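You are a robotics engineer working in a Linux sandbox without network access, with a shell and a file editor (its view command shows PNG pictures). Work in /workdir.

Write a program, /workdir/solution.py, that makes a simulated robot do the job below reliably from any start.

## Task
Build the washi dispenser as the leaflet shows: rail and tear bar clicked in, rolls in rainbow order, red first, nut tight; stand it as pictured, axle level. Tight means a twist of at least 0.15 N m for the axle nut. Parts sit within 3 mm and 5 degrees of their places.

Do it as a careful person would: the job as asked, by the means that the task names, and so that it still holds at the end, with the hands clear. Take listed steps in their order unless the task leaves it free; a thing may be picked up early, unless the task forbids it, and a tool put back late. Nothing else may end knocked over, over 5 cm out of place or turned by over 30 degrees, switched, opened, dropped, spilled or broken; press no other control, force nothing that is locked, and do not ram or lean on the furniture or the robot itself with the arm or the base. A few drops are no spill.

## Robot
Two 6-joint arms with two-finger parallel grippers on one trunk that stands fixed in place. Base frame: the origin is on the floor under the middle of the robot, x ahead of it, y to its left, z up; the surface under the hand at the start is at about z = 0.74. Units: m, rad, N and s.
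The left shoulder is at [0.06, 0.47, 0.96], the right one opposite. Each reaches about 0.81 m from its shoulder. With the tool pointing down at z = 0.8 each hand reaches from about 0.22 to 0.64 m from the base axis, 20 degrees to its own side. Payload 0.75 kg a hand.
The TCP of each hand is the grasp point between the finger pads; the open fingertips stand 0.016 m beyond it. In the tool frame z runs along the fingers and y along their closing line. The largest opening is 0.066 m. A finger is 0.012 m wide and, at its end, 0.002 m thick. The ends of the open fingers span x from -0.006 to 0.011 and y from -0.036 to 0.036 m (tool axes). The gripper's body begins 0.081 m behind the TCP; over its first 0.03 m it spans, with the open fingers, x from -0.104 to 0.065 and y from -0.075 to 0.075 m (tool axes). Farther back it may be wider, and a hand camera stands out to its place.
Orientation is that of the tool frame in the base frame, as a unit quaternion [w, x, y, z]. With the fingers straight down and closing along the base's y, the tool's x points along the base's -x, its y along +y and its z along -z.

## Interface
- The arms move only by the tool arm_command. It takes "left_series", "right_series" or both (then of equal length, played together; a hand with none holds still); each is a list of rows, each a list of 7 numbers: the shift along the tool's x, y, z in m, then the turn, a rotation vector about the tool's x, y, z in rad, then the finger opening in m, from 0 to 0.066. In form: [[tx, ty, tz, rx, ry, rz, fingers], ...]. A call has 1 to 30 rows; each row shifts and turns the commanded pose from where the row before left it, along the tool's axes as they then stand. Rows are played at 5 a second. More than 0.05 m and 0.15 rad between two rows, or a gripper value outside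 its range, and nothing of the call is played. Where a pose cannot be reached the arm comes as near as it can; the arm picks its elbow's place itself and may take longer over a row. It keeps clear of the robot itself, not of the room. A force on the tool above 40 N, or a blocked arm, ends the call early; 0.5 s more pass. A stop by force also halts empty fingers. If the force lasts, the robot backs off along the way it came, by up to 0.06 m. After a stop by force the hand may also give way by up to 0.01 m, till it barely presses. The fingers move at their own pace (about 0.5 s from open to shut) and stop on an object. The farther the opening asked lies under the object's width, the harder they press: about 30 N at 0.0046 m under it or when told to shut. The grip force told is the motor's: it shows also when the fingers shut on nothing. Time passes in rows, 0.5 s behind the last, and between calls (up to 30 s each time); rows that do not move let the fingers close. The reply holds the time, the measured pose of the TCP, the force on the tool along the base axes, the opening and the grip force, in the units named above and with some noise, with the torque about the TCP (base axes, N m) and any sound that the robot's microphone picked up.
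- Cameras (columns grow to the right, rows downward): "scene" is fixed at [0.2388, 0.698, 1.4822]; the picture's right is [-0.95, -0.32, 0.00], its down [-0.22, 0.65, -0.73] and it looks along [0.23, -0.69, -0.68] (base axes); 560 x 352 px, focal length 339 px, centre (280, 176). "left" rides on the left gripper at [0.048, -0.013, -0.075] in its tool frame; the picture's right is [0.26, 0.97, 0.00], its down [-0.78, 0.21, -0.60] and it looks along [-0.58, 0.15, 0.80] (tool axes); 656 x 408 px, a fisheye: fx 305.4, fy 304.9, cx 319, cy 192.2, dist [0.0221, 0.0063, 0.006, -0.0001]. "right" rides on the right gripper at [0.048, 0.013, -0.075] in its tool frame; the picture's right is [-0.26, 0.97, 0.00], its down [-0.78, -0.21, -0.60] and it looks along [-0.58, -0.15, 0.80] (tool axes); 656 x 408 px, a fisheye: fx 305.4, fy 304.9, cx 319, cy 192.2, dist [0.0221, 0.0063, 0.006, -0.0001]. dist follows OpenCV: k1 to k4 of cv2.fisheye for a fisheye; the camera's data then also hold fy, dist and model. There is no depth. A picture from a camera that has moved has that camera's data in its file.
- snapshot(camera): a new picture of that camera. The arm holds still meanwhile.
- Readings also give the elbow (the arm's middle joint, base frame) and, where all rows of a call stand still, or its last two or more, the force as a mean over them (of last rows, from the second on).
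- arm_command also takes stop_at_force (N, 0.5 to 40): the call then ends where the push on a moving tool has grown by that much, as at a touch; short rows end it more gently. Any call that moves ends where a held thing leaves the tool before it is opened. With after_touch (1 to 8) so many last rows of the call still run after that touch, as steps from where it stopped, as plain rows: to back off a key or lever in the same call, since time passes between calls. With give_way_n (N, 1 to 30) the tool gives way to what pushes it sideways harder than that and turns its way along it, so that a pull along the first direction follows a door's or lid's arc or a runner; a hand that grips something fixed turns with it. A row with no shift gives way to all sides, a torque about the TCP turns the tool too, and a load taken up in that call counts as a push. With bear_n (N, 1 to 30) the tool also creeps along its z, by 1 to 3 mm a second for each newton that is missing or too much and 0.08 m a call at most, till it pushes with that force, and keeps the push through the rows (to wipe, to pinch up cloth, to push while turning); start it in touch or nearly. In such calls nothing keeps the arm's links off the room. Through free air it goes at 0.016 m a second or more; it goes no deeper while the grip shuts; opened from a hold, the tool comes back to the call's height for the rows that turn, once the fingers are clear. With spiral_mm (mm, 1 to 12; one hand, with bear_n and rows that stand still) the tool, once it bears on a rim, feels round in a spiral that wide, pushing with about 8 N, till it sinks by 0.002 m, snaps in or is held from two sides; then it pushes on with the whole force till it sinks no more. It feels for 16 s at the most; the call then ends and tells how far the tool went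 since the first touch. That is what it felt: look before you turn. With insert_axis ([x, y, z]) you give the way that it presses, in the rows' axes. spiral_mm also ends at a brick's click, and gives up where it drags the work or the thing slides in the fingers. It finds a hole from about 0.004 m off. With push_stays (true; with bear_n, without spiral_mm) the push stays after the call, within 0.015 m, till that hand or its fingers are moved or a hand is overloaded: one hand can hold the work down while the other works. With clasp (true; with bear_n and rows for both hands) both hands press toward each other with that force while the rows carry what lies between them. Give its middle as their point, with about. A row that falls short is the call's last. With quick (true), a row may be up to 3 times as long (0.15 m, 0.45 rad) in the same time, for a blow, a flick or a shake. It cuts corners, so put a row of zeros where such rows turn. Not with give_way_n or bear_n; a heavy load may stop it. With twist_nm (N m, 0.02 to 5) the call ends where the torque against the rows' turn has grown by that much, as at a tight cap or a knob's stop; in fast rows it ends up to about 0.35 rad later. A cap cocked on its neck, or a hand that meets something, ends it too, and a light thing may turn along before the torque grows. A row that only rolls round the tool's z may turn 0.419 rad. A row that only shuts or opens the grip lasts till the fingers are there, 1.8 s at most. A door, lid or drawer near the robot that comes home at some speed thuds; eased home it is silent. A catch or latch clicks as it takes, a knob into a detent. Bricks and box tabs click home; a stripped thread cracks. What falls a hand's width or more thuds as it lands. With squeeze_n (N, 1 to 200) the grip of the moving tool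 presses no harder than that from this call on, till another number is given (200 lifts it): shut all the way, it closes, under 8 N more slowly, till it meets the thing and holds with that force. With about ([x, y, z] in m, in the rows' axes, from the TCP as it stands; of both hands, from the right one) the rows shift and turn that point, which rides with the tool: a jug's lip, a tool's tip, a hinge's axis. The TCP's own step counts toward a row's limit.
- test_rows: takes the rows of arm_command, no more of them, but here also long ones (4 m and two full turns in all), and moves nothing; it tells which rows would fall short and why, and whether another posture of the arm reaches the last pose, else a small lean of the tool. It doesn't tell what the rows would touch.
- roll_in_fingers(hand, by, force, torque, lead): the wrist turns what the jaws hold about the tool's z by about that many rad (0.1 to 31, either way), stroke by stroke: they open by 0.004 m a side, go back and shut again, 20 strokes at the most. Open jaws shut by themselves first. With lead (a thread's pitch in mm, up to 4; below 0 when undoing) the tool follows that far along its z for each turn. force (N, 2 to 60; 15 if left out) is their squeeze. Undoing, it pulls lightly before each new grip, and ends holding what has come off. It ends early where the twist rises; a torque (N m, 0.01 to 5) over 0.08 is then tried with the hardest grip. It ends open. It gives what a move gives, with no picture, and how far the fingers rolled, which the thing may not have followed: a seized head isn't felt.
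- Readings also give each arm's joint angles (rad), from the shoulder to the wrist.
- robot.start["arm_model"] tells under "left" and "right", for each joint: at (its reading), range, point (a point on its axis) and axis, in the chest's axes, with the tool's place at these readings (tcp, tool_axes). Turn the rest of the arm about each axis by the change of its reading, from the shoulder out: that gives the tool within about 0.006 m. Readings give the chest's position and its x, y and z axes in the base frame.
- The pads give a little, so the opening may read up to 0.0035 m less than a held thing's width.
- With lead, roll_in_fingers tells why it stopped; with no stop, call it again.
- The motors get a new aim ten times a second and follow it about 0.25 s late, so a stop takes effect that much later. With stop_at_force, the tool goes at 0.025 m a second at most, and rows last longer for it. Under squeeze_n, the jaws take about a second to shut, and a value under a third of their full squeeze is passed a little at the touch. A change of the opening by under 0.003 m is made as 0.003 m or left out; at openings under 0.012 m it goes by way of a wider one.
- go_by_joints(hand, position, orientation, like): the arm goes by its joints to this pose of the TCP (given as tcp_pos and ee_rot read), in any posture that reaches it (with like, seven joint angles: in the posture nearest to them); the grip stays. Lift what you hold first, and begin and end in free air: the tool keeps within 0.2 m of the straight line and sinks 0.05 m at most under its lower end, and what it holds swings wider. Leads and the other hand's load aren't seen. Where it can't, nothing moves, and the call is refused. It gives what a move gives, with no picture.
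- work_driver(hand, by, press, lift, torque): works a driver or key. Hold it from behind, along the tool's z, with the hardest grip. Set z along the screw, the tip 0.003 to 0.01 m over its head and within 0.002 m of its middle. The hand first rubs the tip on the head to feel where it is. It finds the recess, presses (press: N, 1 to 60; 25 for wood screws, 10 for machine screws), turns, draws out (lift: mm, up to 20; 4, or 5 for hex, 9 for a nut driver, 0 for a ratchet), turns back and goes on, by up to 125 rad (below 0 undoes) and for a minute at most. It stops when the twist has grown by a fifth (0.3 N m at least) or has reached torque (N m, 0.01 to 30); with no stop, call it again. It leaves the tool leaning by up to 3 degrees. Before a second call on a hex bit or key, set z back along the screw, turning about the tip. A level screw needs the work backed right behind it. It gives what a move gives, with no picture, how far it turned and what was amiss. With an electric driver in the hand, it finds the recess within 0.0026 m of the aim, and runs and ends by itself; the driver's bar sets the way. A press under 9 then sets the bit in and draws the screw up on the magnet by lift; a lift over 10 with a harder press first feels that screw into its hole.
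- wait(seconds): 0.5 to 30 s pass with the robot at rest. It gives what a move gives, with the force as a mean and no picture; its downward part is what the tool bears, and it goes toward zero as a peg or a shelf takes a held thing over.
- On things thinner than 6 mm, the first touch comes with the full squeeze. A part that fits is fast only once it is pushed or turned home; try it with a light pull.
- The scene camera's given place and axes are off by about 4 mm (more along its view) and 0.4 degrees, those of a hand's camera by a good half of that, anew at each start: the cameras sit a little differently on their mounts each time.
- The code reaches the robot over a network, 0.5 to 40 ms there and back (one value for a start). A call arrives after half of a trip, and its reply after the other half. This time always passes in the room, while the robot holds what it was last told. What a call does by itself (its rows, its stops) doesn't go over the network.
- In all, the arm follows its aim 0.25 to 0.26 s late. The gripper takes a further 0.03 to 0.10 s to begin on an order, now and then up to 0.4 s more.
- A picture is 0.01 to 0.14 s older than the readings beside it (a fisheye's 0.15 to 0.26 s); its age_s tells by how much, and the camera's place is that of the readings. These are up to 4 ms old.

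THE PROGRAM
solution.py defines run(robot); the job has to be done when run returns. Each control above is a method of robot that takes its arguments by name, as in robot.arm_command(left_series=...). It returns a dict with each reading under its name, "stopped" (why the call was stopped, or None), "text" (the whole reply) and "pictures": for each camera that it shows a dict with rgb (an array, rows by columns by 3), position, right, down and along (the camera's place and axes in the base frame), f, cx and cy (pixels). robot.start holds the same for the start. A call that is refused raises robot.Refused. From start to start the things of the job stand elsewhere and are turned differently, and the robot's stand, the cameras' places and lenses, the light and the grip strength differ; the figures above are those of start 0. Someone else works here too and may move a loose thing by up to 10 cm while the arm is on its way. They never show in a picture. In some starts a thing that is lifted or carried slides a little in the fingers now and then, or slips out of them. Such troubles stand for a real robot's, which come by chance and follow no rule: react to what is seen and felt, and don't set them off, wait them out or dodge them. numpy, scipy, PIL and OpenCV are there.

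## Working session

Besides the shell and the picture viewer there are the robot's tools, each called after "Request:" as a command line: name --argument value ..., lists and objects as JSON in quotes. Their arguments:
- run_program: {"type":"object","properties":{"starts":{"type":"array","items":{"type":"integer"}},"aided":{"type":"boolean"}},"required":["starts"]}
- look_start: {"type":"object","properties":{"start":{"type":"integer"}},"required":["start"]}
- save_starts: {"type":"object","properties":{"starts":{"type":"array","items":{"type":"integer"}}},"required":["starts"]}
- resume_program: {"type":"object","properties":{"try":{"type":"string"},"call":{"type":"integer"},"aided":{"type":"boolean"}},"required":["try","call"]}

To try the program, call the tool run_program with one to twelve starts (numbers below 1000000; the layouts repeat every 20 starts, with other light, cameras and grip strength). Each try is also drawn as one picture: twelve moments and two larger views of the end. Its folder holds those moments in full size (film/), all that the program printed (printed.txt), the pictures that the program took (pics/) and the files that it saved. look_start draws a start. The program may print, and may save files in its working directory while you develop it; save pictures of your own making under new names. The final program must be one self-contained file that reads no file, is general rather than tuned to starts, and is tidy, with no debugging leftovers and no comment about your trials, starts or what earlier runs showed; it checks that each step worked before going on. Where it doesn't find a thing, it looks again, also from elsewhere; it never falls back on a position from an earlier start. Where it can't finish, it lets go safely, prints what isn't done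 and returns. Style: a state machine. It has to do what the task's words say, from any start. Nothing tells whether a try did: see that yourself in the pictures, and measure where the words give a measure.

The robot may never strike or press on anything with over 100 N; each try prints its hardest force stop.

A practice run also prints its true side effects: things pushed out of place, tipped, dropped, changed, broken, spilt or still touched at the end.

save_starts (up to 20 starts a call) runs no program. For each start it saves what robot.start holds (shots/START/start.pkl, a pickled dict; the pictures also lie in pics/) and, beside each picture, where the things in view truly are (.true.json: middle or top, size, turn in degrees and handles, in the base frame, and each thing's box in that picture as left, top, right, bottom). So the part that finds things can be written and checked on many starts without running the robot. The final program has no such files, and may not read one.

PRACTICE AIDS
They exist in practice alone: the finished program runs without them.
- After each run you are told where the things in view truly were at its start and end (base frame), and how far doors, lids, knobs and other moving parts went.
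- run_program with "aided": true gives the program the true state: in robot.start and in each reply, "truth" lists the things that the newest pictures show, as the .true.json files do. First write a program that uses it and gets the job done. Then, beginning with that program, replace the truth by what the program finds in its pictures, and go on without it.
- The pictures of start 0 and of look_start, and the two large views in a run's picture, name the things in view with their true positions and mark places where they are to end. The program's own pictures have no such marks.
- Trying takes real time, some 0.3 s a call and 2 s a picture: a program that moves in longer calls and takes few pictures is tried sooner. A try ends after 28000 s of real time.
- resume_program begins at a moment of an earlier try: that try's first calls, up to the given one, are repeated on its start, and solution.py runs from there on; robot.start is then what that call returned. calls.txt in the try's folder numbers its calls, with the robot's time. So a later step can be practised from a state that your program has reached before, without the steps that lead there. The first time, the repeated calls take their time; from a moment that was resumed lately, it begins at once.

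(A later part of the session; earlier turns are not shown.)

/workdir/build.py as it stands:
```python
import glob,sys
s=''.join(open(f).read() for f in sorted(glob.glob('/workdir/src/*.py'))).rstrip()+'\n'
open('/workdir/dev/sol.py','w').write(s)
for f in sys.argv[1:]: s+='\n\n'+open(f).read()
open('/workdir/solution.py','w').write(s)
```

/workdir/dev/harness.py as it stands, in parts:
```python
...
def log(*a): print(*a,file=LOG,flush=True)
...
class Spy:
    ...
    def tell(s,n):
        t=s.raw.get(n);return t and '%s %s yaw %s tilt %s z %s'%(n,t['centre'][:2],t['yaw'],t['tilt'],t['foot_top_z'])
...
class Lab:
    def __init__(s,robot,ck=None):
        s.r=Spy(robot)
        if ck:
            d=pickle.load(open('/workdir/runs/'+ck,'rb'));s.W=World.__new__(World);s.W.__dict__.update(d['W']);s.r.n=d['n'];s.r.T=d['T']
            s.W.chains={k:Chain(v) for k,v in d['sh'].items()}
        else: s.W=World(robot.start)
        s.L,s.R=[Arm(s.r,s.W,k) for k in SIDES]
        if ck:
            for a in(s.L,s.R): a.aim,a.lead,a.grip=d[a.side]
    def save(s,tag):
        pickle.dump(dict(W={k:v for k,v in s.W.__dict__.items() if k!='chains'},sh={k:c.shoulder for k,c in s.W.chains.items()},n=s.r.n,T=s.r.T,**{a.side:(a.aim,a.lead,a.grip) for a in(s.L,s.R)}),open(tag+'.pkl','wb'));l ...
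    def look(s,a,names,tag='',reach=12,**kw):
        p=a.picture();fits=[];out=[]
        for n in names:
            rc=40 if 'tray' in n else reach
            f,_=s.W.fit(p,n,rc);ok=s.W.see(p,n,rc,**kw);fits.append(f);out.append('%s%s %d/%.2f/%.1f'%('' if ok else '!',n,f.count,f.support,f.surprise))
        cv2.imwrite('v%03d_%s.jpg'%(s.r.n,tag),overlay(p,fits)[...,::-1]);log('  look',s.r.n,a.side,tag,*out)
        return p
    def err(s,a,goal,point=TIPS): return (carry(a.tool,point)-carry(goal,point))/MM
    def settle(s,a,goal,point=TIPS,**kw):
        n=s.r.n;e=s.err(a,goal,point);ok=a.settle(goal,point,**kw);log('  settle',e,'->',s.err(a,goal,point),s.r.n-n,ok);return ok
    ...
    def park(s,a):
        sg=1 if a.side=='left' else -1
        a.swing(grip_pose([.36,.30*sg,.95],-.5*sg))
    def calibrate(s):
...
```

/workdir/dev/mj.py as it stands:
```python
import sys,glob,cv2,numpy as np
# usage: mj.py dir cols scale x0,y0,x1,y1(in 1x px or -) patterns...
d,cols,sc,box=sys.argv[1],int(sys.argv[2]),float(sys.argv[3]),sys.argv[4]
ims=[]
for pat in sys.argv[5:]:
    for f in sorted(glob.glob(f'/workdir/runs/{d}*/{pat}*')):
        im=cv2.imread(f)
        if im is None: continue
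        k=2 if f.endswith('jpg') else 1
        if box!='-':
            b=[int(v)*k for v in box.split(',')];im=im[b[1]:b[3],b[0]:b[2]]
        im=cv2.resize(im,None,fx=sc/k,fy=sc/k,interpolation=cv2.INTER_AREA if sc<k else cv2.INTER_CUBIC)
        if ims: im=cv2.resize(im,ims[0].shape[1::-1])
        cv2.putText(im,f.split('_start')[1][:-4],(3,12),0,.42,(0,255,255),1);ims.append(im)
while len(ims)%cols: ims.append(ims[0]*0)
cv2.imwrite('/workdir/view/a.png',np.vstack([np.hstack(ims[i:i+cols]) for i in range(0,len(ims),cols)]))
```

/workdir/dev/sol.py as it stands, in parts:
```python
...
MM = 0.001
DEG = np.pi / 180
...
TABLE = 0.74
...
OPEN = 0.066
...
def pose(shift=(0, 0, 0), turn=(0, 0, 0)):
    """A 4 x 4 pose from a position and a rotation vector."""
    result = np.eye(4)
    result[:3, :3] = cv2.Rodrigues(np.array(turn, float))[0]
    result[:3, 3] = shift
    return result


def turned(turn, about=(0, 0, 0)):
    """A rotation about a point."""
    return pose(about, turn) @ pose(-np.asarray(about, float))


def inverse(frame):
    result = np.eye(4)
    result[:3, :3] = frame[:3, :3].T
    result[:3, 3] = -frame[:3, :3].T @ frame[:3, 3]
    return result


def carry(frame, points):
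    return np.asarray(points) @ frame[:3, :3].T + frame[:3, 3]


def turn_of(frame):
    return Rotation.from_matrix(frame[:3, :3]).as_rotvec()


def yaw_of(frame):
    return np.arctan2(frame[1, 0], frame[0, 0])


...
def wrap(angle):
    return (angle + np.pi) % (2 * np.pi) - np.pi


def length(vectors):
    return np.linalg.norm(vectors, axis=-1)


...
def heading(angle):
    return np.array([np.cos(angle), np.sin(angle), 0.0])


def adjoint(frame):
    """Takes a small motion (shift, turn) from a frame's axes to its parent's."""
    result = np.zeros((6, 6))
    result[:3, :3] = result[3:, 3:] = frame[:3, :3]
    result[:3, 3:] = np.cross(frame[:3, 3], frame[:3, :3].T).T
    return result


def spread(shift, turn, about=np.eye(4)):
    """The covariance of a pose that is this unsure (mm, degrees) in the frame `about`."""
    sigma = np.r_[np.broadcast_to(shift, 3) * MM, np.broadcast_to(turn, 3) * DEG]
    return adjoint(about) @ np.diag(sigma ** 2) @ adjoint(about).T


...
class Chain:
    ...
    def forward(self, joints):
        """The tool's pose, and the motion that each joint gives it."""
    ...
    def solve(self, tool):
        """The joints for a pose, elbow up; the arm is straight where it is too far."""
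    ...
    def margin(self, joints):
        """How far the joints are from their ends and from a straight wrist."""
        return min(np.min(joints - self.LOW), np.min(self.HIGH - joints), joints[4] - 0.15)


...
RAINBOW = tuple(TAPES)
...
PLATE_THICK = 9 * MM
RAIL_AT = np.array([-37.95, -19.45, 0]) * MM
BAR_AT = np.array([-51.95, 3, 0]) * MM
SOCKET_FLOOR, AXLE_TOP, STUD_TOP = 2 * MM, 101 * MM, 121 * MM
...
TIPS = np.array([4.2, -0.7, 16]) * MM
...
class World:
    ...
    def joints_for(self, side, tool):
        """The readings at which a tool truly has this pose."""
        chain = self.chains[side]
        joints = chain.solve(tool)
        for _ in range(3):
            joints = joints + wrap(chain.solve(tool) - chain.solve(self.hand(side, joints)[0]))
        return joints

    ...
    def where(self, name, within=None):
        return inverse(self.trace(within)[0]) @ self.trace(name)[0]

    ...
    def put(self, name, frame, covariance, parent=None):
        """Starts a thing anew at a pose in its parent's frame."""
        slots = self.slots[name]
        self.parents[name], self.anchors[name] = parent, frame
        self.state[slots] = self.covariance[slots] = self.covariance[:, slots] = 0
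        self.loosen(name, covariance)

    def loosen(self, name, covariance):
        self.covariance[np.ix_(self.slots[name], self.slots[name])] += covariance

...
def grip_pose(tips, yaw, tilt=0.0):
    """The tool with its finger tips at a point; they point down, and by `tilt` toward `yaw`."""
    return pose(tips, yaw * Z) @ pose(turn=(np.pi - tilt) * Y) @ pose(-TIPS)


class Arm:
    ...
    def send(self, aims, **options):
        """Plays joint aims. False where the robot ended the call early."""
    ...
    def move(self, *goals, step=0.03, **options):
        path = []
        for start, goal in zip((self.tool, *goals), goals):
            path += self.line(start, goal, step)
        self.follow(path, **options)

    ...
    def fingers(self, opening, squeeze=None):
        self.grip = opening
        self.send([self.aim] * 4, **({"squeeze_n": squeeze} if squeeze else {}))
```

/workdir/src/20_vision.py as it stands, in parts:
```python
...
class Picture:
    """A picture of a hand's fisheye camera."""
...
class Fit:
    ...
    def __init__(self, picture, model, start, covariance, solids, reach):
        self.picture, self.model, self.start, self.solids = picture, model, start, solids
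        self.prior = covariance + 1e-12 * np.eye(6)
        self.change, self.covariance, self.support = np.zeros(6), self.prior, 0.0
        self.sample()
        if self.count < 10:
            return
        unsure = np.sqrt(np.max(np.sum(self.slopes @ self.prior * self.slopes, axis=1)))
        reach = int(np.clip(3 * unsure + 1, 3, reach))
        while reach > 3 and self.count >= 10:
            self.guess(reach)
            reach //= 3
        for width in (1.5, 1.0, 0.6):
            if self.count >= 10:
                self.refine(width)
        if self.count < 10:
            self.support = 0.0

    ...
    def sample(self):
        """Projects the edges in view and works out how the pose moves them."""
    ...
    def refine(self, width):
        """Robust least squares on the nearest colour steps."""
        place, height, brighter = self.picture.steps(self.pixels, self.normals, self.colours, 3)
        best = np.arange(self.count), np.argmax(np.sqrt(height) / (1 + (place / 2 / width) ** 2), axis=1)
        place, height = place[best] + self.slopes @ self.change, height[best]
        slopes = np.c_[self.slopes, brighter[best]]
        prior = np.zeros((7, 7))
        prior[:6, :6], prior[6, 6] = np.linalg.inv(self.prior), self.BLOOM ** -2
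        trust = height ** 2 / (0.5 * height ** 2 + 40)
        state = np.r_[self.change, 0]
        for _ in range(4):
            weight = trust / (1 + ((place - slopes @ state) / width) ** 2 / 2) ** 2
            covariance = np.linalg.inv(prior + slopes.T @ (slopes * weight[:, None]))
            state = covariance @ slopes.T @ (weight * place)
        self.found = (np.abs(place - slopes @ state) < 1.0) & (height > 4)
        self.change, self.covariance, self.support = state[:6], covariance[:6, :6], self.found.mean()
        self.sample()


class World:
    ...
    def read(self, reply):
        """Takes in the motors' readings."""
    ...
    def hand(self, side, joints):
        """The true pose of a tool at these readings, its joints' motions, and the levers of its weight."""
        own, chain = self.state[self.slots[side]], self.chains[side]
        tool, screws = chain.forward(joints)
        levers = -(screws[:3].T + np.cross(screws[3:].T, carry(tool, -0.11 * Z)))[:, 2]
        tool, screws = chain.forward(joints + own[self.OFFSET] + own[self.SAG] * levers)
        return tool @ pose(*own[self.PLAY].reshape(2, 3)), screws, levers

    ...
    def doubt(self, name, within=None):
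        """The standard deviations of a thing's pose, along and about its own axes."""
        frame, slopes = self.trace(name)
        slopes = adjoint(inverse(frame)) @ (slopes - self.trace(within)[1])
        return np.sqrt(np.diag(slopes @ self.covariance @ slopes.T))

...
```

```bash
cd /workdir && cut -c1-240 runs/012*/log.txt | grep -v "^left\|^chest"
```

```text
bear 3 ([0.38, -0.28, -5.87], [0.1, -0.2], [-0.1, -1.5, 5.2])
bear 6 ([1.33, -0.09, -6.13], [-0.1, -0.1], [0.7, 1.0, 9.6])
bear 9 ([2.78, -0.95, -6.1], [-0.4, 0.0], [0.3, -0.5, 10.7])
after ([2.87, -0.88, -6.1], [-0.4, 0.0], [0.7, -0.6, 11.3])
open ([-1.09, 1.09, -14.05], [0.2, -0.3], [0.2, -1.1, 1.9])
  look 81 right open axle 136/1.00/1.9 foot rail 81/0.90/0.7
([-0.1, 0.05, -6.28], [0.1, -0.2], [0.2, -1.1, 1.9]) foot rail [0.358, -0.064] yaw -98.0 tilt 0 z [0.743, 0.851] axle [0.346, -0.039] yaw 79.0 tilt 0 z [0.74, 0.861]
  look 84 right top axle 136/0.99/1.5 foot rail 58/0.84/0.3
([-0.11, 0.04, -6.33], [0.1, -0.2], [3.8, 4.3, -0.8]) 0.0034
  settle [-3.3  1.8  2.1] -> [0.6 0.4 1.3] 6 True
bear 3 [  5.   -3.1 111.6] [-3.0, -1.5, 6.1]
bear 8 [  7.7  -4.4 111.2] [-1.5, 0.3, 9.7]
bear 12 [ 10.6  -6.  110.9] [1.7, 2.3, 13.3]
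  look 94 right push axle 98/0.99/0.5 !foot rail 71/0.10/0.2
([-0.11, 0.03, -6.33], [0.1, -0.2], [1.7, 2.3, 13.3]) foot rail [0.361, -0.06] yaw -96.0 tilt 6 z [0.742, 0.851] axle [0.346, -0.039] yaw 79.0 tilt 0 z [0.74, 0.861]
bear 16 [ 13.5  -7.8 110.6] [1.4, 2.8, 18.0]
bear 20 [ 17.1  -9.3 110.3] [2.3, 5.4, 21.9]
  look 97 right push axle 94/0.99/1.3 !foot rail 78/0.09/0.2
([-0.1, 0.03, -6.33], [0.1, -0.2], [2.3, 5.4, 21.9]) foot rail [0.363, -0.057] yaw -96.0 tilt 10 z [0.741, 0.85] axle [0.346, -0.039] yaw 79.0 tilt 0 z [0.74, 0.861]
bear 25 [ 21.8 -12.1 109.4] [3.3, 4.8, 25.8]
bear 30 [ 26.2 -16.9 108.2] [3.4, 4.7, 31.0]
  look 100 right push axle 60/0.95/3.6 !foot rail 82/0.06/0.1
([-0.1, 0.03, -6.33], [0.1, -0.2], [3.4, 4.7, 31.0]) foot rail [0.367, -0.053] yaw -96.0 tilt 17 z [0.741, 0.849] axle [0.346, -0.04] yaw 79.0 tilt 0 z [0.74, 0.861]
clock: 134.9
right_tcp_pos: [0.385, -0.0486, 0.8633]
right_ee_rot: [0.047, 0.081, 0.995, 0.031]
right_force: [3.4, 4.7, 31.0]
right_mean force: [3.05, 4.68, 29.46]
right_wrist_torque: [0.1, 0.24, -0.01]
right_gripper_width: 0.0019
right_grip_force: 0.1
right_joint angles: [0.932, 0.649, 0.0, 1.264, -0.051, 1.126, 1.112]
right_elbow: [0.197, -0.2861, 1.163]
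right joints allow a turn about the tool's z of: [1.92, -4.189]
  look 102 right end axle 147/0.96/4.9 !foot rail 63/0.11/0.8
([-0.09, 0.03, -6.33], [0.2, -0.2], [-4.8, -6.4, -0.6]) foot rail [0.353, -0.072] yaw -98.0 tilt 10 z [0.743, 0.852] axle [0.345, -0.04] yaw 79.0 tilt 0 z [0.74, 0.861]
CHECKPOINT railin 102
```

```bash
cd /workdir && cat >> dev/harness.py <<'E'
def press(a,goal,forces,point=TIPS,say=None):
    off=a.aim-a.joints
    for F in forces:
        miss=carry(goal,point)-carry(a.tool,point)
        q=a.world.joints_for(a.side,pose(-miss[2]*Z)@goal)
        J=(adjoint(pose(-carry(a.tool,point)))@a.chain.forward(a.joints)[1])[:3]
        off[:3]+=.5*np.linalg.solve(J[:,:3],miss*[1,1,0])
        a.send(list(np.linspace(a.aim,q+off+J.T@(-F*Z)/a.STIFFNESS,3)[[1,2,2]]))
        if say: say(F)
E
cat > dev/e4.py <<'E'
def main(robot):
    S=Lab(robot,'011_start13/in.pkl');W,L,R=S.W,S.L,S.R;n='foot rail'
    def rel(): T=W.where(n,'axle');return np.round((T[:3,3]-RAIL_AT-PLATE_THICK*Z)/MM,2).tolist(),np.round(T[:2,2]/DEG,1).tolist(),R.reply['right_force']
    press(R,R.tool,(2,4,0),say=lambda F:log(F,rel()))
    R.fingers(.03);log('open',rel())
    W.put(n,pose(RAIL_AT+3*MM*Z),spread([.2,.2,1],2),'axle')
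    yaw=yaw_of(W.where('axle'))-np.pi/2
    g=grip_pose(carry(W.where(n),.114*Z),yaw);R.move(g);R.fingers(0.003);S.look(R,['axle',n],'top');log(rel(),R.opening)
    g=grip_pose(carry(W.where(n),.111*Z),yaw);S.settle(R,g,within=(1,1.5))
    def tip(F): log(F,(carry(W.where('right','axle'),TIPS)-RAIL_AT)/MM,R.reply['right_force'])
    press(R,g,(1,2,4,8,12,16,20),say=tip)
    S.look(R,['axle',n],'push');log(rel(),S.r.tell(n),S.r.tell('axle'))
    press(R,g,(3,6,9,12,15,18),say=tip)
    S.look(R,['axle',n],'push');log(rel(),S.r.tell(n),S.r.tell('axle'))
    press(R,g,(-12,-24,-36),say=tip)
    R.move(pose(.03*Z)@g);W.loosen(n,spread([.2,.2,1],2));S.look(R,['axle',n],'end');log(rel(),S.r.tell(n),S.r.tell('axle'))
    S.save('railin')
    R.fingers(.03);g=grip_pose(carry(W.where(n),.09*Z),yaw);R.move(g);S.settle(R,g,within=(1,1.5));R.fingers(0);log(R.opening)
    R.move(pose(.012*Z)@g,step=.003);S.look(R,[],'pull');log(S.r.tell(n),S.r.tell('axle'))
E
python3 build.py dev/harness.py dev/e4.py
```

```text
(no output)
```

Request:
resume_program --try "011_start13" --call 75 --aided true

```text
start 13: the program ran to its end; ended at 143 s after 40 calls; force stops 0; side effects: wd rail is still touched; picture: runs/013_start13/film.png
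truly, at the start (base frame, m): dispenser axle middle [0.342, -0.051, 0.8], turned -35.0 degrees; red striped washi roll middle [0.529, 0.199, 0.753], turned -175.0 degrees; orange striped washi roll middle [0.315, 0.161, 0.753], turned 168.0 degrees; yellow striped washi roll middle [0.531, 0.119, 0.753], turned -53.0 degrees; green striped washi roll middle [0.34, 0.265, 0.753], turned 59.0 degrees; blue striped washi roll middle [0.434, 0.316, 0.753], turned -22.0 degrees; purple striped washi roll middle [0.394, 0.152, 0.753], turned 155.0 degrees; end plate middle [0.389, -0.232, 0.762], turned -91.0 degrees; tear bar middle [0.507, -0.32, 0.8], turned -91.0 degrees; foot rail middle [0.51, -0.221, 0.8], turned -91.0 degrees; axle nut middle [0.498, -0.283, 0.751], turned -132.0 degrees; tape tray middle [0.433, 0.223, 0.745], turned -96.0 degrees; dispenser parts tray middle [0.438, -0.269, 0.755], turned -91.0 degrees
truly, at the end (base frame, m): dispenser axle middle [0.343, -0.038, 0.811], turned 79.0 degrees; red striped washi roll middle [0.529, 0.199, 0.753], turned -175.0 degrees; orange striped washi roll middle [0.315, 0.161, 0.753], turned 168.0 degrees; yellow striped washi roll middle [0.531, 0.119, 0.753], turned -53.0 degrees; green striped washi roll middle [0.34, 0.265, 0.753], turned 59.0 degrees; blue striped washi roll middle [0.434, 0.316, 0.753], turned -22.0 degrees; purple striped washi roll middle [0.394, 0.152, 0.753], turned 155.0 degrees; end plate middle [0.389, -0.232, 0.762], turned -91.0 degrees; tear bar middle [0.507, -0.32, 0.8], turned -91.0 degrees; foot rail middle [0.355, -0.063, 0.807], turned -101.0 degrees; axle nut middle [0.498, -0.283, 0.751], turned -132.0 degrees; tape tray middle [0.433, 0.223, 0.745], turned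 -96.0 degrees; dispenser parts tray middle [0.438, -0.269, 0.755], turned -91.0 degrees; dispenser leaflet middle [0.729, -0.081, 0.873], turned -89.0 degrees
```

```bash
cd /workdir && cut -c1-240 runs/013*/log.txt | grep -v "^left\|^chest"
```

```text
2 ([-1.41, 0.79, -5.89], [0.4, -0.3], [2.5, 3.0, 5.9])
4 ([-0.9, 0.63, -5.88], [0.2, -0.2], [-2.8, -4.5, 7.1])
0 ([-0.18, 0.44, -6.0], [0.2, -0.0], [1.3, 1.0, 5.2])
open ([0.77, 0.56, -7.23], [-0.1, 0.1], [1.7, 1.2, 1.9])
  look 82 right top axle 104/0.90/3.0 foot rail 68/0.79/2.1
([-0.34, 0.13, -6.04], [0.2, 0.7], [0.5, -0.7, -3.4]) 0.0031
  settle [2.7 0.4 4.4] -> [-0.3  0.2 -0.6] 4 True
1 [  1.8   0.2 113.4] [-0.1, 0.4, 1.5]
2 [  0.5   0.1 113.1] [-1.4, -2.6, 1.5]
4 [ -0.5  -0.  112.1] [0.6, -0.2, 1.8]
8 [  0.4  -0.4 111.7] [0.1, 1.1, 7.4]
12 [  0.4  -0.4 111.5] [1.3, 1.6, 13.7]
   #92 arm_command ['heard: snap'] None
16 [ -0.4  -0.1 110.7] [1.4, 1.2, 15.5]
20 [ -0.3  -0.1 110.7] [2.6, 2.5, 20.9]
  look 94 right push axle 105/1.00/3.2 foot rail 63/0.87/1.4
([-0.24, 0.08, -6.0], [0.3, 0.6], [2.6, 2.5, 20.9]) foot rail [0.357, -0.065] yaw -102.0 tilt 0 z [0.742, 0.85] axle [0.345, -0.04] yaw 78.0 tilt 0 z [0.74, 0.861]
3 [ -0.1  -0.5 110.6] [3.9, 4.5, 22.6]
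6 [ -0.3  -0.3 110.6] [2.8, 2.1, 26.3]
9 [ -0.6  -0.2 110.8] [0.6, -1.2, 27.2]
12 [ -0.8  -0.1 110.8] [2.5, 0.6, 29.3]
15 [ -0.9   0.1 110.9] [0.5, -0.8, 31.5]
18 [ -0.3  -0.2 110.9] [5.3, 3.8, 38.6]
  look 101 right push axle 107/1.00/3.3 foot rail 62/0.84/0.8
([-0.16, 0.06, -5.99], [0.3, 0.5], [5.3, 3.8, 38.6]) foot rail [0.356, -0.065] yaw -102.0 tilt 0 z [0.742, 0.85] axle [0.345, -0.04] yaw 78.0 tilt 0 z [0.74, 0.861]
-12 [ -0.3   0.3 110.4] [2.4, 0.7, 24.9]
-24 [ -0.    0.6 110.5] [2.4, -0.7, 13.2]
-36 [  0.2   1.1 110.7] [0.8, -3.1, 3.2]
  look 106 right end axle 109/0.98/4.7 foot rail 81/0.77/0.7
([-0.26, 0.08, -6.32], [0.2, 0.6], [0.0, 0.0, -4.0]) foot rail [0.355, -0.065] yaw -103.0 tilt 0 z [0.742, 0.85] axle [0.344, -0.04] yaw 78.0 tilt 0 z [0.74, 0.861]
CHECKPOINT railin 106
  settle [ 2.9 -2.1  0.1] -> [ 0.8 -0.3  0.8] 4 True
0.0106
  look 115 right pull
foot rail [0.355, -0.063] yaw -101.0 tilt 1 z [0.753, 0.861] axle [0.343, -0.038] yaw 79.0 tilt 1 z [0.75, 0.872]
```

```bash
cd /workdir
cat > src/30_arm.py <<'E'
# -------------------------------------------------------------------- motion

class Setback(Exception):
    """A step did not go as planned."""


def grip_pose(tips, yaw, tilt=0.0):
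    """The tool with its finger tips at a point; they point down, and by `tilt` toward `yaw`."""
    return pose(tips, yaw * Z) @ pose(turn=(np.pi - tilt) * Y) @ pose(-TIPS)


def raised(frame, height):
    return pose(height * MM * Z) @ frame


class Arm:
    """Moves one hand to true poses.

    `plan` holds the readings that the joints should have. The aim that is sent leads it by the
    joints' friction and by a bias that is learnt from where the hand comes to rest.
    """

    STIFFNESS = np.array([43, 265, 227, 10, 37, 10])
    RUN_UP = np.array([4, 9, 6, 0, -12, 4]) * 1e-3

    def __init__(self, robot, world, side):
        self.robot, self.world, self.side, self.chain = robot, world, side, world.chains[side]
        self.plan = self.aim = self.joints
        self.bias, self.way = np.zeros(6), np.zeros(6)
        self.grip, self.reply = OPEN, robot.start

    @property
    def joints(self):
        return self.world.joints[self.side]

    @property
    def tool(self):
        return self.world.where(self.side)

    @property
    def tips(self):
        return carry(self.tool, TIPS)

    @property
    def planned(self):
        return self.world.hand(self.side, self.plan)[0]

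    @property
    def opening(self):
        return self.world.openings[self.side]

    def bearing(self, point):
        return np.arctan2(*(point - self.chain.shoulder)[1::-1])

    def reaches(self, tool, margin=0.0):
        return self.chain.margin(self.world.joints_for(self.side, tool)) > margin

    def picture(self):
        return Picture(self.side, self.robot.snapshot(camera=self.side)["pictures"][self.side])

    def take(self, reply):
        self.reply = reply
        self.world.read(reply)

    def send(self, aims, **options):
        """Plays joint aims, a row for each."""
        rows = []
        for aim in aims:
            step = inverse(self.chain.forward(self.aim)[0]) @ self.chain.forward(aim)[0]
            count = int(max(length(step[:3, 3]) / 0.045, length(turn_of(step)) / 0.14)) + 1
            frames = [self.chain.forward(joints)[0] for joints in np.linspace(self.aim, aim, count + 1)]
            for before, after in zip(frames, frames[1:]):
                step = inverse(before) @ after
                rows.append([*map(float, step[:3, 3]), *map(float, turn_of(step)), float(self.grip)])
            self.aim = aim
        for first in range(0, len(rows), 30):
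            self.take(self.robot.arm_command(**{self.side + "_series": rows[first:first + 30]}, **options))
            if self.reply["stopped"] or "out of reach" in self.reply["text"]:
                self.plan = self.aim = self.joints
                raise Setback(f"the {self.side} hand was stopped: {self.reply['stopped'] or 'out of reach'}")

    def lead(self, joints):
        """The aim that takes the joints from the plan on to these readings."""
        self.way, self.plan = np.clip(self.way + (joints - self.plan) / 1e-3, -1, 1), joints
        lever = length((self.chain.forward(joints)[0][:3, 3] - self.chain.shoulder)[:2])
        return joints + self.bias + self.way * [4, 26 * lever, 8, 1.5, 1.5, 5] * 1e-3

    def follow(self, path, learn=0.0, **options):
        self.send([self.lead(joints) for joints in (*path, path[-1])], **options)
        self.bias = self.bias + learn * (self.plan - self.joints)

    def line(self, start, goal, step):
        """The readings along a straight line between two poses, every so many mm."""
        turn, shift = turn_of(goal @ inverse(start)), goal[:3, 3] - start[:3, 3]
        count = int(max(length(shift), 0.3 * length(turn)) / MM / step) + 1
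        return [self.world.joints_for(self.side, pose(share * shift) @ turned(share * turn, start[:3, 3]) @ start)
                for share in np.arange(1, count + 1) / count]

    def move(self, *goals, step=25):
        """Goes through poses on straight lines."""
        self.follow([joints for ends in zip((self.planned, *goals), goals) for joints in self.line(*ends, step)])

    def swing(self, goal):
        """Goes to a pose by the joints' shortest way, through free air."""
        joints = self.world.joints_for(self.side, goal)
        count = int(np.max(np.abs(joints - self.plan) * [16, 12, 10, 8, 8, 8])) + 2
        shares = 0.5 - 0.5 * np.cos(np.linspace(0, np.pi, count + 1)[1:, None])
        self.follow(self.plan + shares * (joints - self.plan), learn=0.6)

    def hop(self, goal, learn=0.0):
        """Backs off a little and comes down on a pose, so that each joint always arrives the same way."""
        joints = self.world.joints_for(self.side, goal)
        self.follow([joints - share * self.RUN_UP for share in (1, 1, 0.6, 0.3, 0)], learn)

    def miss(self, goal, point=TIPS):
        return (carry(self.tool, point) - carry(goal, point)) / MM

    def settle(self, goal, point=TIPS, within=1.0):
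        """Hops in free air until a point of the tool is within so many mm of its goal."""
        for tried in range(8):
            self.hop(goal, learn=0.5 if tried else 0.8)
            if length(self.miss(goal, point) * [1, 1, 0.7]) < within * (1 + 0.1 * tried):
                return
        raise Setback(f"the {self.side} hand does not get to its place")

    def press(self, goal, forces):
        """Pushes straight down with one force after the other, keeping over a pose. Yields after each."""
        drift = np.zeros(6)
        for force in forces:
            miss = self.miss(goal) * MM
            slopes = (adjoint(pose(-self.tips)) @ self.chain.forward(self.joints)[1])[:3]
            drift[:3] -= 0.5 * np.linalg.solve(slopes[:, :3], miss * [1, 1, 0])
            way, self.plan = self.way, self.world.joints_for(self.side, pose(miss[2] * Z) @ goal)
            aim = self.lead(self.plan) + drift - force * slopes[2] / self.STIFFNESS
            self.send([(self.aim + aim) / 2, aim, aim])
            yield force

    def fingers(self, opening, squeeze=200):
        self.grip = opening
        self.send([self.aim] * 3, squeeze_n=squeeze)


E
python3 - <<'E'
s=open('/workdir/dev/harness.py').read()
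s=s[:s.index('def press(')]
s=s.replace("a.aim,a.lead,a.grip=d[a.side]","a.aim,a.plan,a.bias,a.way,a.grip=d[a.side]").replace("(a.aim,a.lead,a.grip)","(a.aim,a.plan,a.bias,a.way,a.grip)")
s+='''
def pick(S,a,n,grasp,opening,squeeze=200,hover=40,lift=45,also=(),support=.4):
    W=S.W;a.grip=opening
    a.swing(raised(grasp(),hover));S.look(a,[*also,n],'hover',support=support)
    a.move(raised(grasp(),5),step=15);S.settle(a,grasp());S.look(a,[n],'grasp',support=support)
    if length(a.miss(grasp()))>1.5: S.settle(a,grasp())
    a.fingers(0,squeeze);log('width',a.opening,a.reply[a.side+'_grip_force'])
    H=W.where(n,a.side);at=carry(inverse(W.where(n))@grasp(),TIPS);H=pose((TIPS-carry(H,at))*Y)@H
    W.put(n,H,spread(1,2,pose(at)),a.side);log('inhand',carry(H,at)/MM)
    a.move(raised(a.planned,lift),step=6);S.look(a,[n],'held',support=support);log(S.r.tell(n),'inhand',carry(W.where(n,a.side),at)/MM,W.doubt(n,a.side)/MM,'lean',W.where(n)[:2,2]/DEG)
def rel(S,a,n,at): T=S.W.where(n,'axle');return np.round((T[:3,3]-at)/MM,2).tolist(),np.round(np.r_[T[:2,2],yaw_of(T)]/DEG,1).tolist(),a.reply[a.side+'_force']
def thread(S,a,n,at,yaw,high=40,depth=3,hover=True):
    W=S.W
    def goal(h): return W.where('axle')@pose(at+h*MM*Z,yaw*Z)@inverse(W.where(n,a.side))
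    if hover:
        W.loosen('axle',spread([2,2,.1],[.01,.01,1]))
        a.swing(pose(-.05*heading(a.bearing(W.where('axle')[:3,3])))@goal(high));S.look(a,['axle',n],'before')
        a.move(goal(high),goal(8));S.look(a,['axle',n],'over');log(rel(S,a,n,at))
        S.settle(a,goal(2.5),W.where(n,a.side)[:3,3]);S.look(a,['axle',n],'near');log(rel(S,a,n,at))
    for i in range(10):
        a.hop(goal(-depth));log('hop',rel(S,a,n,at));S.look(a,['axle',n],'hop');log(rel(S,a,n,at),S.r.tell(n),S.r.tell('axle'))
        if rel(S,a,n,at)[0][2]<-.6*depth: return goal
        S.settle(a,goal(2.5),W.where(n,a.side)[:3,3])
    raise Setback('no entry')
def rod(S,n,at):
    W,R=S.W,S.R
    pick(S,R,n,lambda:grip_pose(carry(W.where(n),.088*Z),yaw_of(W.where('parts tray'))+np.pi/2),.03,also=['parts tray'])
    yaw=np.pi if n=='tear bar' else yaw_of(grip_pose(0*Z,-np.pi/2)@W.where(n,'right'))
    S.save(n.split()[1]+'held')
    goal=thread(S,R,n,at+PLATE_THICK*Z,yaw)
    for F in R.press(goal(-6),(3,4,0)): log(F,rel(S,R,n,at))
    R.fingers(.022);W.put(n,pose(at+3*MM*Z),spread([.2,.2,1],2),'axle')
    R.move(raised(R.planned,30),step=8);S.look(R,['axle',n],'free');log(rel(S,R,n,at),S.r.tell(n))
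    yaw=yaw_of(W.where('axle'))-(np.pi/2 if n=='foot rail' else 0);R.grip=.003
    g=grip_pose(carry(W.where(n),.111*Z),yaw);R.swing(raised(g,7));S.settle(R,g)
    g=grip_pose(carry(W.where('axle'),at+.111*Z),yaw)
    for F in R.press(g,(2,3,5,8,11,14,17,20,23,26,29)):
        log(F,R.miss(g),R.reply['right_force'])
        if 'snap' in R.reply['text']: break
    list(R.press(g,(F/2,0)));R.move(raised(g,50));S.look(R,['axle',n],'done');log(S.r.tell(n),S.r.tell('axle'))
    S.save(n.split()[1]+'in')
def base(S):
    W,R=S.W,S.R
    A=W.where('axle');site=pose([.35,-.02,TABLE],85*DEG*Z)
    turn=wrap(yaw_of(site)-yaw_of(A));yaw=R.bearing(A[:3,3])-turn/2
    pick(S,R,'axle',lambda:grip_pose(carry(W.where('axle'),.085*Z),yaw),.05,hover=60,lift=25)
    g=site@inverse(W.where('axle','right'))
    R.swing(raised(g,25));R.move(raised(g,8));R.hop(raised(g,-1));log('down',S.err(R,g))
    R.fingers(.05);T=W.where('axle');W.put('axle',pose([*T[:2,3],TABLE],yaw_of(T)*Z),spread([2,2,.1],[.05,.05,2]))
    R.move(raised(g,70));S.look(R,['axle'],'placed');log(S.r.tell('axle'),W.where('axle')[:3,3]/MM,yaw_of(W.where('axle'))/DEG)
    S.save('base')
def roll(S,i):
    W,L=S.W,S.L;n=RAINBOW[i]
    pick(S,L,n,lambda:grip_pose(carry(W.where(n),.004*Z),L.bearing(W.where(n)[:3,3])),.056,12,also=['tape tray'])
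    L.move(raised(L.planned,100))
    yaw=yaw_of(inverse(W.where('axle'))@grip_pose(0*Z,L.bearing(W.where('axle')[:3,3]))@W.where(n,'left'))
    goal=thread(S,L,n,AXLE_TOP*Z,yaw,depth=5)
    low=max(9+15*i+2,26)-101
    L.move(goal(low),step=6);log('low',low,rel(S,L,n,AXLE_TOP*Z));S.look(L,[],'low');log(S.r.tell(n),S.r.tell('axle'))
    L.fingers(.054);W.put(n,pose((9+15*i)*MM*Z),spread([.7,.7,1],.5),'axle');W.loosen('axle',spread([2,2,.1],[.01,.01,1]))
    L.move(goal(40),step=12);S.look(L,['axle',n],'done');log(S.r.tell(n),S.r.tell('axle'));S.save(n)
'''
open('/workdir/dev/harness.py','w').write(s)
s=open('/workdir/src/20_vision.py').read()
s=s.replace("""self.found.mean()
        self.sample()""","""self.found.mean()""").replace("""            if self.count >= 10:
                self.refine(width)""","""            self.sample()
            if self.count >= 10:
                self.refine(width)""")
open('/workdir/src/20_vision.py','w').write(s)
E
cat > dev/e2.py <<'E'
def main(robot):
    S=Lab(robot);W,L,R=S.W,S.L,S.R
    S.calibrate();S.save('cal');base(S)
    rod(S,'foot rail',RAIL_AT);rod(S,'tear bar',BAR_AT);S.park(R)
    for i in range(6): roll(S,i)
    S.park(L);S.save('rolls')
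E
python3 build.py dev/harness.py dev/e2.py
```

```text
(no output)
```

Request:
run_program --starts '[13]' --aided true

```text
start 13: the program ran to its end; ended at 329 s after 227 calls; force stops 0; side effects: wd roll orange is still touched; picture: runs/014_start13/film.png
truly, at the start (base frame, m): dispenser axle middle [0.342, -0.051, 0.8], turned -35.0 degrees; red striped washi roll middle [0.529, 0.199, 0.753], turned -175.0 degrees; orange striped washi roll middle [0.315, 0.161, 0.753], turned 168.0 degrees; yellow striped washi roll middle [0.531, 0.119, 0.753], turned -53.0 degrees; green striped washi roll middle [0.34, 0.265, 0.753], turned 59.0 degrees; blue striped washi roll middle [0.434, 0.316, 0.753], turned -22.0 degrees; purple striped washi roll middle [0.394, 0.152, 0.753], turned 155.0 degrees; end plate middle [0.389, -0.232, 0.762], turned -91.0 degrees; tear bar middle [0.507, -0.32, 0.8], turned -91.0 degrees; foot rail middle [0.51, -0.221, 0.8], turned -91.0 degrees; axle nut middle [0.498, -0.283, 0.751], turned -132.0 degrees; tape tray middle [0.433, 0.223, 0.745], turned -96.0 degrees; dispenser parts tray middle [0.438, -0.269, 0.755], turned -91.0 degrees
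truly, at the end (base frame, m): dispenser axle middle [0.356, -0.039, 0.8], turned 90.0 degrees; red striped washi roll middle [0.353, -0.023, 0.759], turned 166.0 degrees; orange striped washi roll middle [0.348, -0.024, 0.853], turned 162.0 degrees; yellow striped washi roll middle [0.531, 0.119, 0.753], turned -53.0 degrees; blue striped washi roll middle [0.434, 0.316, 0.753], turned -22.0 degrees; purple striped washi roll middle [0.394, 0.152, 0.753], turned 155.0 degrees; end plate middle [0.389, -0.232, 0.762], turned -91.0 degrees; tear bar middle [0.329, -0.03, 0.751], turned 144.0 degrees; foot rail middle [0.372, -0.061, 0.796], turned -89.0 degrees; axle nut middle [0.498, -0.283, 0.751], turned -132.0 degrees; dispenser parts tray middle [0.438, -0.269, 0.755], turned -91.0 degrees; tape tray middle [0.433, 0.223, 0.745], turned -96.0 degrees; dispenser leaflet middle [0.729, -0.081, 0.873], turned -89.0 degrees
EXC
```

```bash
cd /workdir; cut -c1-230 runs/014*/log.txt | sed -n '14,150p'
```

```text
  look 25 right hover axle 131/0.97/1.8
  settle [2.1 0.6 4. ] -> [-0.2  0.1 -1.2] 1 None
  look 28 right grasp axle 134/0.99/1.8
width 0.0274 25.7
inhand [ 3.4 -0.7 14.4]
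  look 31 right held axle 121/0.93/0.7
axle [0.342, -0.05] yaw -35.0 tilt 1 z [0.764, 0.886] inhand [ 3.9 -0.3 14. ] [0.2 0.1 0.4 1.6 3.2 3.9] lean [-0.   0.7]
down [ 1.3 -0.4  0.9]
  look 37 right placed axle 134/0.87/1.5
axle [0.35, -0.04] yaw 84.0 tilt 0 z [0.74, 0.861] [351.5 -20.7 740. ] 85.21211248118688
CHECKPOINT base 37
  look 39 right hover parts tray 43/1.00/1.1 foot rail 68/0.56/2.4
  settle [ 0.3 -0.4  4.1] -> [-0.8 -0.2 -0.2] 1 None
  look 42 right grasp foot rail 68/0.60/1.0
width 0.0106 25.8
inhand [ 3.6 -0.7 15.9]
  look 45 right held foot rail 66/0.48/0.2
foot rail [0.509, -0.221] yaw -91.0 tilt 0 z [0.791, 0.899] inhand [ 3.6 -0.6 16. ] [ 0.3  0.3  0.7  4.4  3.7 34.6] lean [-0.4  0.3]
CHECKPOINT railheld 45
  look 47 right before axle 185/0.99/2.4 foot rail 66/0.76/0.5
  look 49 right over axle 116/1.00/1.8 foot rail 66/0.77/0.7
([0.35, -1.45, 9.56], [0.0, 0.1, 179.3], [0.9, 0.7, 2.1])
  settle [1.5 0.2 7.1] -> [-0.   0.3  0.5] 2 None
  look 52 right near axle 118/1.00/2.0 foot rail 66/0.79/0.5
([0.71, -0.17, 3.19], [-0.2, -0.0, 179.1], [0.9, -0.4, 2.0])
hop ([-0.5, -0.01, -3.58], [0.2, 0.1, 179.0], [0.7, -0.3, 3.0])
  look 54 right hop axle 121/0.98/1.4 foot rail 52/0.77/0.5
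([-0.62, 0.03, -3.71], [0.2, 0.1, 179.1], [0.7, -0.3, 3.0]) foot rail [0.363, -0.064] yaw -95.0 tilt 0 z [0.746, 0.854] axle [0.349, -0.04] yaw 84.0 tilt 0 z [0.74, 0.861]
3 ([-0.95, 0.29, 2.51], [0.2, 0.1, 178.9], [1.8, 1.2, 4.7])
4 ([-0.85, 0.3, 2.42], [0.2, 0.1, 178.9], [-3.2, -3.3, 6.8])
0 ([0.71, -0.42, 2.55], [-0.0, 0.2, 179.0], [0.8, 0.4, 5.8])
  look 60 right free axle 125/1.00/2.4 foot rail 82/0.88/0.2
([-0.01, 0.0, 2.89], [0.2, 0.1, 0.0], [0.8, 0.8, -2.8]) foot rail [0.363, -0.064] yaw -95.0 tilt 0 z [0.743, 0.851]
  settle [-0.1  0.7  8.6] -> [ 0.6 -0.5  0. ] 2 None
2 [-1.1 -1.6  0.3] [-2.7, -5.3, 3.2]
3 [-0.2 -0.4  0.3] [-3.6, -4.9, 7.9]
5 [-0.   0.6  0.5] [-1.6, -2.6, 9.3]
8 [0.1 1.3 0.2] [-0.9, -1.8, 12.8]
   #68 arm_command ['heard: snap'] None
11 [-0.1  0.3 -0.8] [-3.4, -5.4, 15.5]
  look 72 right done axle 106/1.00/1.9 foot rail 81/0.78/0.8
foot rail [0.363, -0.064] yaw -95.0 tilt 0 z [0.742, 0.85] axle [0.349, -0.04] yaw 84.0 tilt 0 z [0.74, 0.861]
CHECKPOINT railin 72
  look 74 right hover parts tray 48/1.00/2.6 tear bar 66/0.88/2.2
  settle [-0.3  2.9  5.4] -> [-0.1  0.5 -0.3] 2 None
  look 78 right grasp tear bar 66/0.89/1.1
width 0.0031 25.9
inhand [ 3.6 -0.7 15.4]
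  look 81 right held tear bar 63/0.84/2.3
tear bar [0.508, -0.319] yaw -92.0 tilt 1 z [0.777, 0.885] inhand [ 4.4 -1.1 15.9] [ 0.2  0.4  1.  10.8  4.3 14. ] lean [ 3.1 -0.1]
CHECKPOINT barheld 81
  look 83 right before axle 161/0.99/1.6 tear bar 66/0.74/1.0
  look 85 right over axle 144/0.98/1.4 !tear bar 65/0.08/0.2
([4.15, -1.35, 15.27], [-0.5, 0.4, -179.8], [0.2, 0.7, 8.9])
  settle [ 1.7  4.  12.8] -> [0.1 0.8 1.1] 7 None
  look 93 right near axle 128/0.98/1.6 tear bar 65/0.71/0.9
([0.59, -0.1, 3.41], [0.1, -0.3, -179.7], [1.8, 0.1, 23.7])
hop ([-1.3, 0.46, -5.51], [0.4, -0.1, 179.8], [4.5, 2.4, 23.2])
  look 95 right hop axle 120/0.99/2.4 tear bar 50/0.72/0.8
([-0.9, 0.22, -5.44], [0.4, -0.1, 179.7], [4.5, 2.4, 23.2]) tear bar [0.341, -0.076] yaw -92.0 tilt 3 z [0.749, 0.857] axle [0.349, -0.04] yaw 84.0 tilt 0 z [0.74, 0.861]
3 ([-0.96, 2.77, 0.57], [0.2, -0.4, 179.7], [1.6, 1.5, 23.3])
4 ([-2.37, 5.28, -7.81], [0.7, -0.7, 179.8], [1.9, 1.7, 21.3])
0 ([-1.86, 5.97, -13.14], [0.7, -0.9, 179.8], [-1.4, -1.6, 21.8])
  look 101 right free axle 93/1.00/1.3 !tear bar 51/0.43/0.9
([-0.0, 0.0, 3.0], [0.0, 0.0, -0.0], [-0.7, -1.0, -4.1]) tear bar [0.342, -0.073] yaw -75.0 tilt 4 z [0.749, 0.857]
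  settle [-11.9  -6.1 -18.8] -> [ 0.2 -0.7  0.6] 5 None
2 [-0.7 -0.1  2.5] [0.4, 0.2, 2.0]
3 [-1.1 -0.5 -0.5] [0.9, 0.7, 1.6]
5 [-2.5 -1.  -7.8] [1.2, 0.6, 1.0]
8 [ -2.   -0.3 -17. ] [0.9, 0.5, 1.9]
11 [ -3.1  -2.1 -29.4] [0.4, 1.4, 1.9]
14 [ -4.8  -2.4 -46.5] [-1.5, -0.9, 1.8]
17 [ -3.8  -1.5 -65.4] [1.5, 1.4, 1.0]
20 [  2.    2.3 -70. ] [-4.6, -4.9, 20.5]
23 [  4.5   4.6 -70.9] [-0.8, -1.6, 25.6]
26 [  2.3   3.7 -70.9] [-2.4, -0.8, 29.2]
29 [  1.3   3.9 -71.3] [2.5, 3.6, 31.5]
  look 122 right done !axle 80/0.20/1.7 !tear bar 80/0.00/0.2
tear bar [0.329, -0.03] yaw 140.0 tilt 90 z [0.749, 0.753] axle [0.355, -0.041] yaw 85.0 tilt 0 z [0.74, 0.861]
CHECKPOINT barin 122
  look 125 left hover tape tray 42/1.00/1.2 red 74/1.00/1.6
  settle [-2.7 -0.5  3. ] -> [-0.6  0.2 -1.1] 2 None
  look 129 left grasp red 73/1.00/1.3
width 0.0432 9.9
inhand [ 2.4 -0.7 12.8]
  look 132 left held red 68/0.99/0.3
red [0.531, 0.199] yaw -175.0 tilt 0 z [0.792, 0.808] inhand [ 2.3 -0.5 12.9] [ 0.2  0.1  0.3  7.   6.6 34.9] lean [-0.1 -0.3]
  look 135 left before !axle 0/0.00/0.0 red 66/0.95/1.2
  look 137 left over !axle 79/0.58/2.3 red 66/0.97/0.5
([1.38, -2.07, 6.84], [-0.3, 0.3, 70.2], [1.5, -0.8, 3.4])
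  settle [2.2 1.2 4.3] -> [ 0.2  0.  -0.9] 3 None
  look 141 left near !axle 72/0.53/2.1 red 64/0.97/0.7
([0.02, -0.22, 1.6], [0.0, 0.0, 70.4], [0.3, -2.5, 1.9])
hop ([-0.55, -0.45, -2.01], [-0.0, 0.2, 70.4], [1.6, -1.9, 5.6])
  look 143 left hop !axle 70/0.53/2.2 red 65/0.97/0.5
([-0.57, -0.45, -2.02], [-0.0, 0.2, 70.4], [1.6, -1.9, 5.6]) red [0.349, -0.026] yaw 161.0 tilt 0 z [0.841, 0.856] axle [0.355, -0.041] yaw 85.0 tilt 0 z [0.74, 0.861]
  settle [ 0.4 -0.6 -4.5] -> [0.2 0.4 1.1] 1 None
hop ([-1.65, 0.39, -2.67], [0.3, 0.3, 69.9], [-0.7, 1.6, 5.4])
  look 146 left hop !axle 73/0.53/2.2 red 65/0.86/0.7
([-1.63, 0.39, -2.64], [0.3, 0.4, 69.9], [-0.7, 1.6, 5.4]) red [0.348, -0.026] yaw 162.0 tilt 2 z [0.84, 0.856] axle [0.355, -0.041] yaw 85.0 tilt 0 z [0.74, 0.861]
  settle [-0.5 -1.6 -5.1] -> [ 0.6 -0.2  1.4] 3 None
hop ([-0.35, 0.28, -2.83], [0.3, 0.2, 69.8], [1.9, -3.0, 5.6])
  look 151 left hop !axle 69/0.52/2.2 red 65/0.80/0.7
([-0.33, 0.29, -2.81], [0.3, 0.2, 69.8], [1.9, -3.0, 5.6]) red [0.348, -0.025] yaw 162.0 tilt 2 z [0.84, 0.856] axle [0.355, -0.041] yaw 85.0 tilt 0 z [0.74, 0.861]
  settle [-0.3 -0.3 -5.3] -> [-0.4 -0.1  0. ] 1 None
hop ([-0.64, -0.17, -3.37], [0.2, 0.0, 69.8], [3.8, -7.5, 8.5])
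  look 154 left hop !axle 69/0.52/2.2 red 65/0.65/0.6
([-0.63, -0.15, -3.34], [0.2, 0.0, 69.8], [3.8, -7.5, 8.5]) red [0.349, -0.025] yaw 162.0 tilt 2 z [0.839, 0.856] axle [0.355, -0.041] yaw 85.0 tilt 0 z [0.74, 0.861]
low -75 ([0.93, -3.49, -72.54], [0.2, 0.0, 70.2], [0.2, -1.3, 1.8])
  look 156 left low
red [0.352, -0.023] yaw 165.0 tilt 6 z [0.779, 0.8] axle [0.355, -0.039] yaw 90.0 tilt 0 z [0.74, 0.861]
  look 160 left done !axle 123/0.33/1.6 !red 0/0.00/2.0
red [0.352, -0.023] yaw 166.0 tilt 6 z [0.749, 0.769] axle [0.355, -0.039] yaw 90.0 tilt 0 z [0.74, 0.861]
CHECKPOINT red 160
  look 162 left hover tape tray 52/1.00/1.6 orange 74/1.00/1.2
  settle [-0.8  0.5  6.3] -> [-0.5 -0.4  1. ] 2 None
  look 166 left grasp !orange 0/0.00/1.5
width 0.0427 9.9
inhand [ 3.4 -0.7 16.2]
  look 169 left held !orange 0/0.00/0.6
orange [0.316, 0.16] yaw 168.0 tilt 0 z [0.79, 0.805] inhand [ 3.4 -0.7 16.2] [ 1.   1.   1.  34.9 34.9 34.9] lean [0.1 0.1]
  look 172 left before !axle 0/0.00/0.0 !orange 0/0.00/0.6
  look 174 left over !axle 51/0.47/3.1 !orange 0/0.00/0.7
([2.33, 1.47, 1.55], [-1.0, -0.7, 74.1], [-4.3, 9.7, -0.8])
  settle [-1.3  2.5 -0.9] -> [-0.2  0.   0.5] 3 None
  look 178 left near !axle 54/0.54/3.1 !orange 0/0.00/0.8
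([0.01, 0.22, 2.97], [0.1, 0.2, 74.3], [-0.6, 1.6, 1.0])
hop ([-1.6, -0.61, -1.58], [0.3, 0.3, 74.3], [-2.2, 1.4, 4.7])
  look 180 left hop !axle 54/0.50/3.2 orange 66/0.97/0.7
([-1.3, -0.7, -2.03], [-0.5, 0.2, 74.3], [-2.2, 1.4, 4.7]) orange [0.35, -0.026] yaw 160.0 tilt 1 z [0.841, 0.856] axle [0.355, -0.039] yaw 90.0 tilt 0 z [0.74, 0.861]
  settle [ 0.6 -1.4 -4.5] -> [0.8 0.5 0.7] 2 None
hop ([0.13, 0.05, -1.91], [0.1, 0.0, 74.2], [-5.5, 8.1, 3.9])
  look 184 left hop !axle 47/0.53/3.2 orange 65/0.97/0.2
([0.14, 0.05, -1.91], [0.1, 0.0, 74.2], [-5.5, 8.1, 3.9]) orange [0.349, -0.024] yaw 160.0 tilt 0 z [0.841, 0.856] axle [0.355, -0.039] yaw 90.0 tilt 0 z [0.74, 0.861]
  settle [-0.   0.1 -4.4] -> [ 0.1 -0.3  0.9] 5 None
hop ([-1.36, 0.48, -1.94], [0.2, 0.1, 74.3], [-1.1, 0.5, 6.7])
  look 191 left hop !axle 55/0.53/3.2 orange 64/0.97/0.5
```

```bash
cd /workdir && python3 dev/mj.py 014 4 1.3 200,10,460,300 v078 v081 v083 v085 v095 v129 v141 v156
```

```text
(no output)
```

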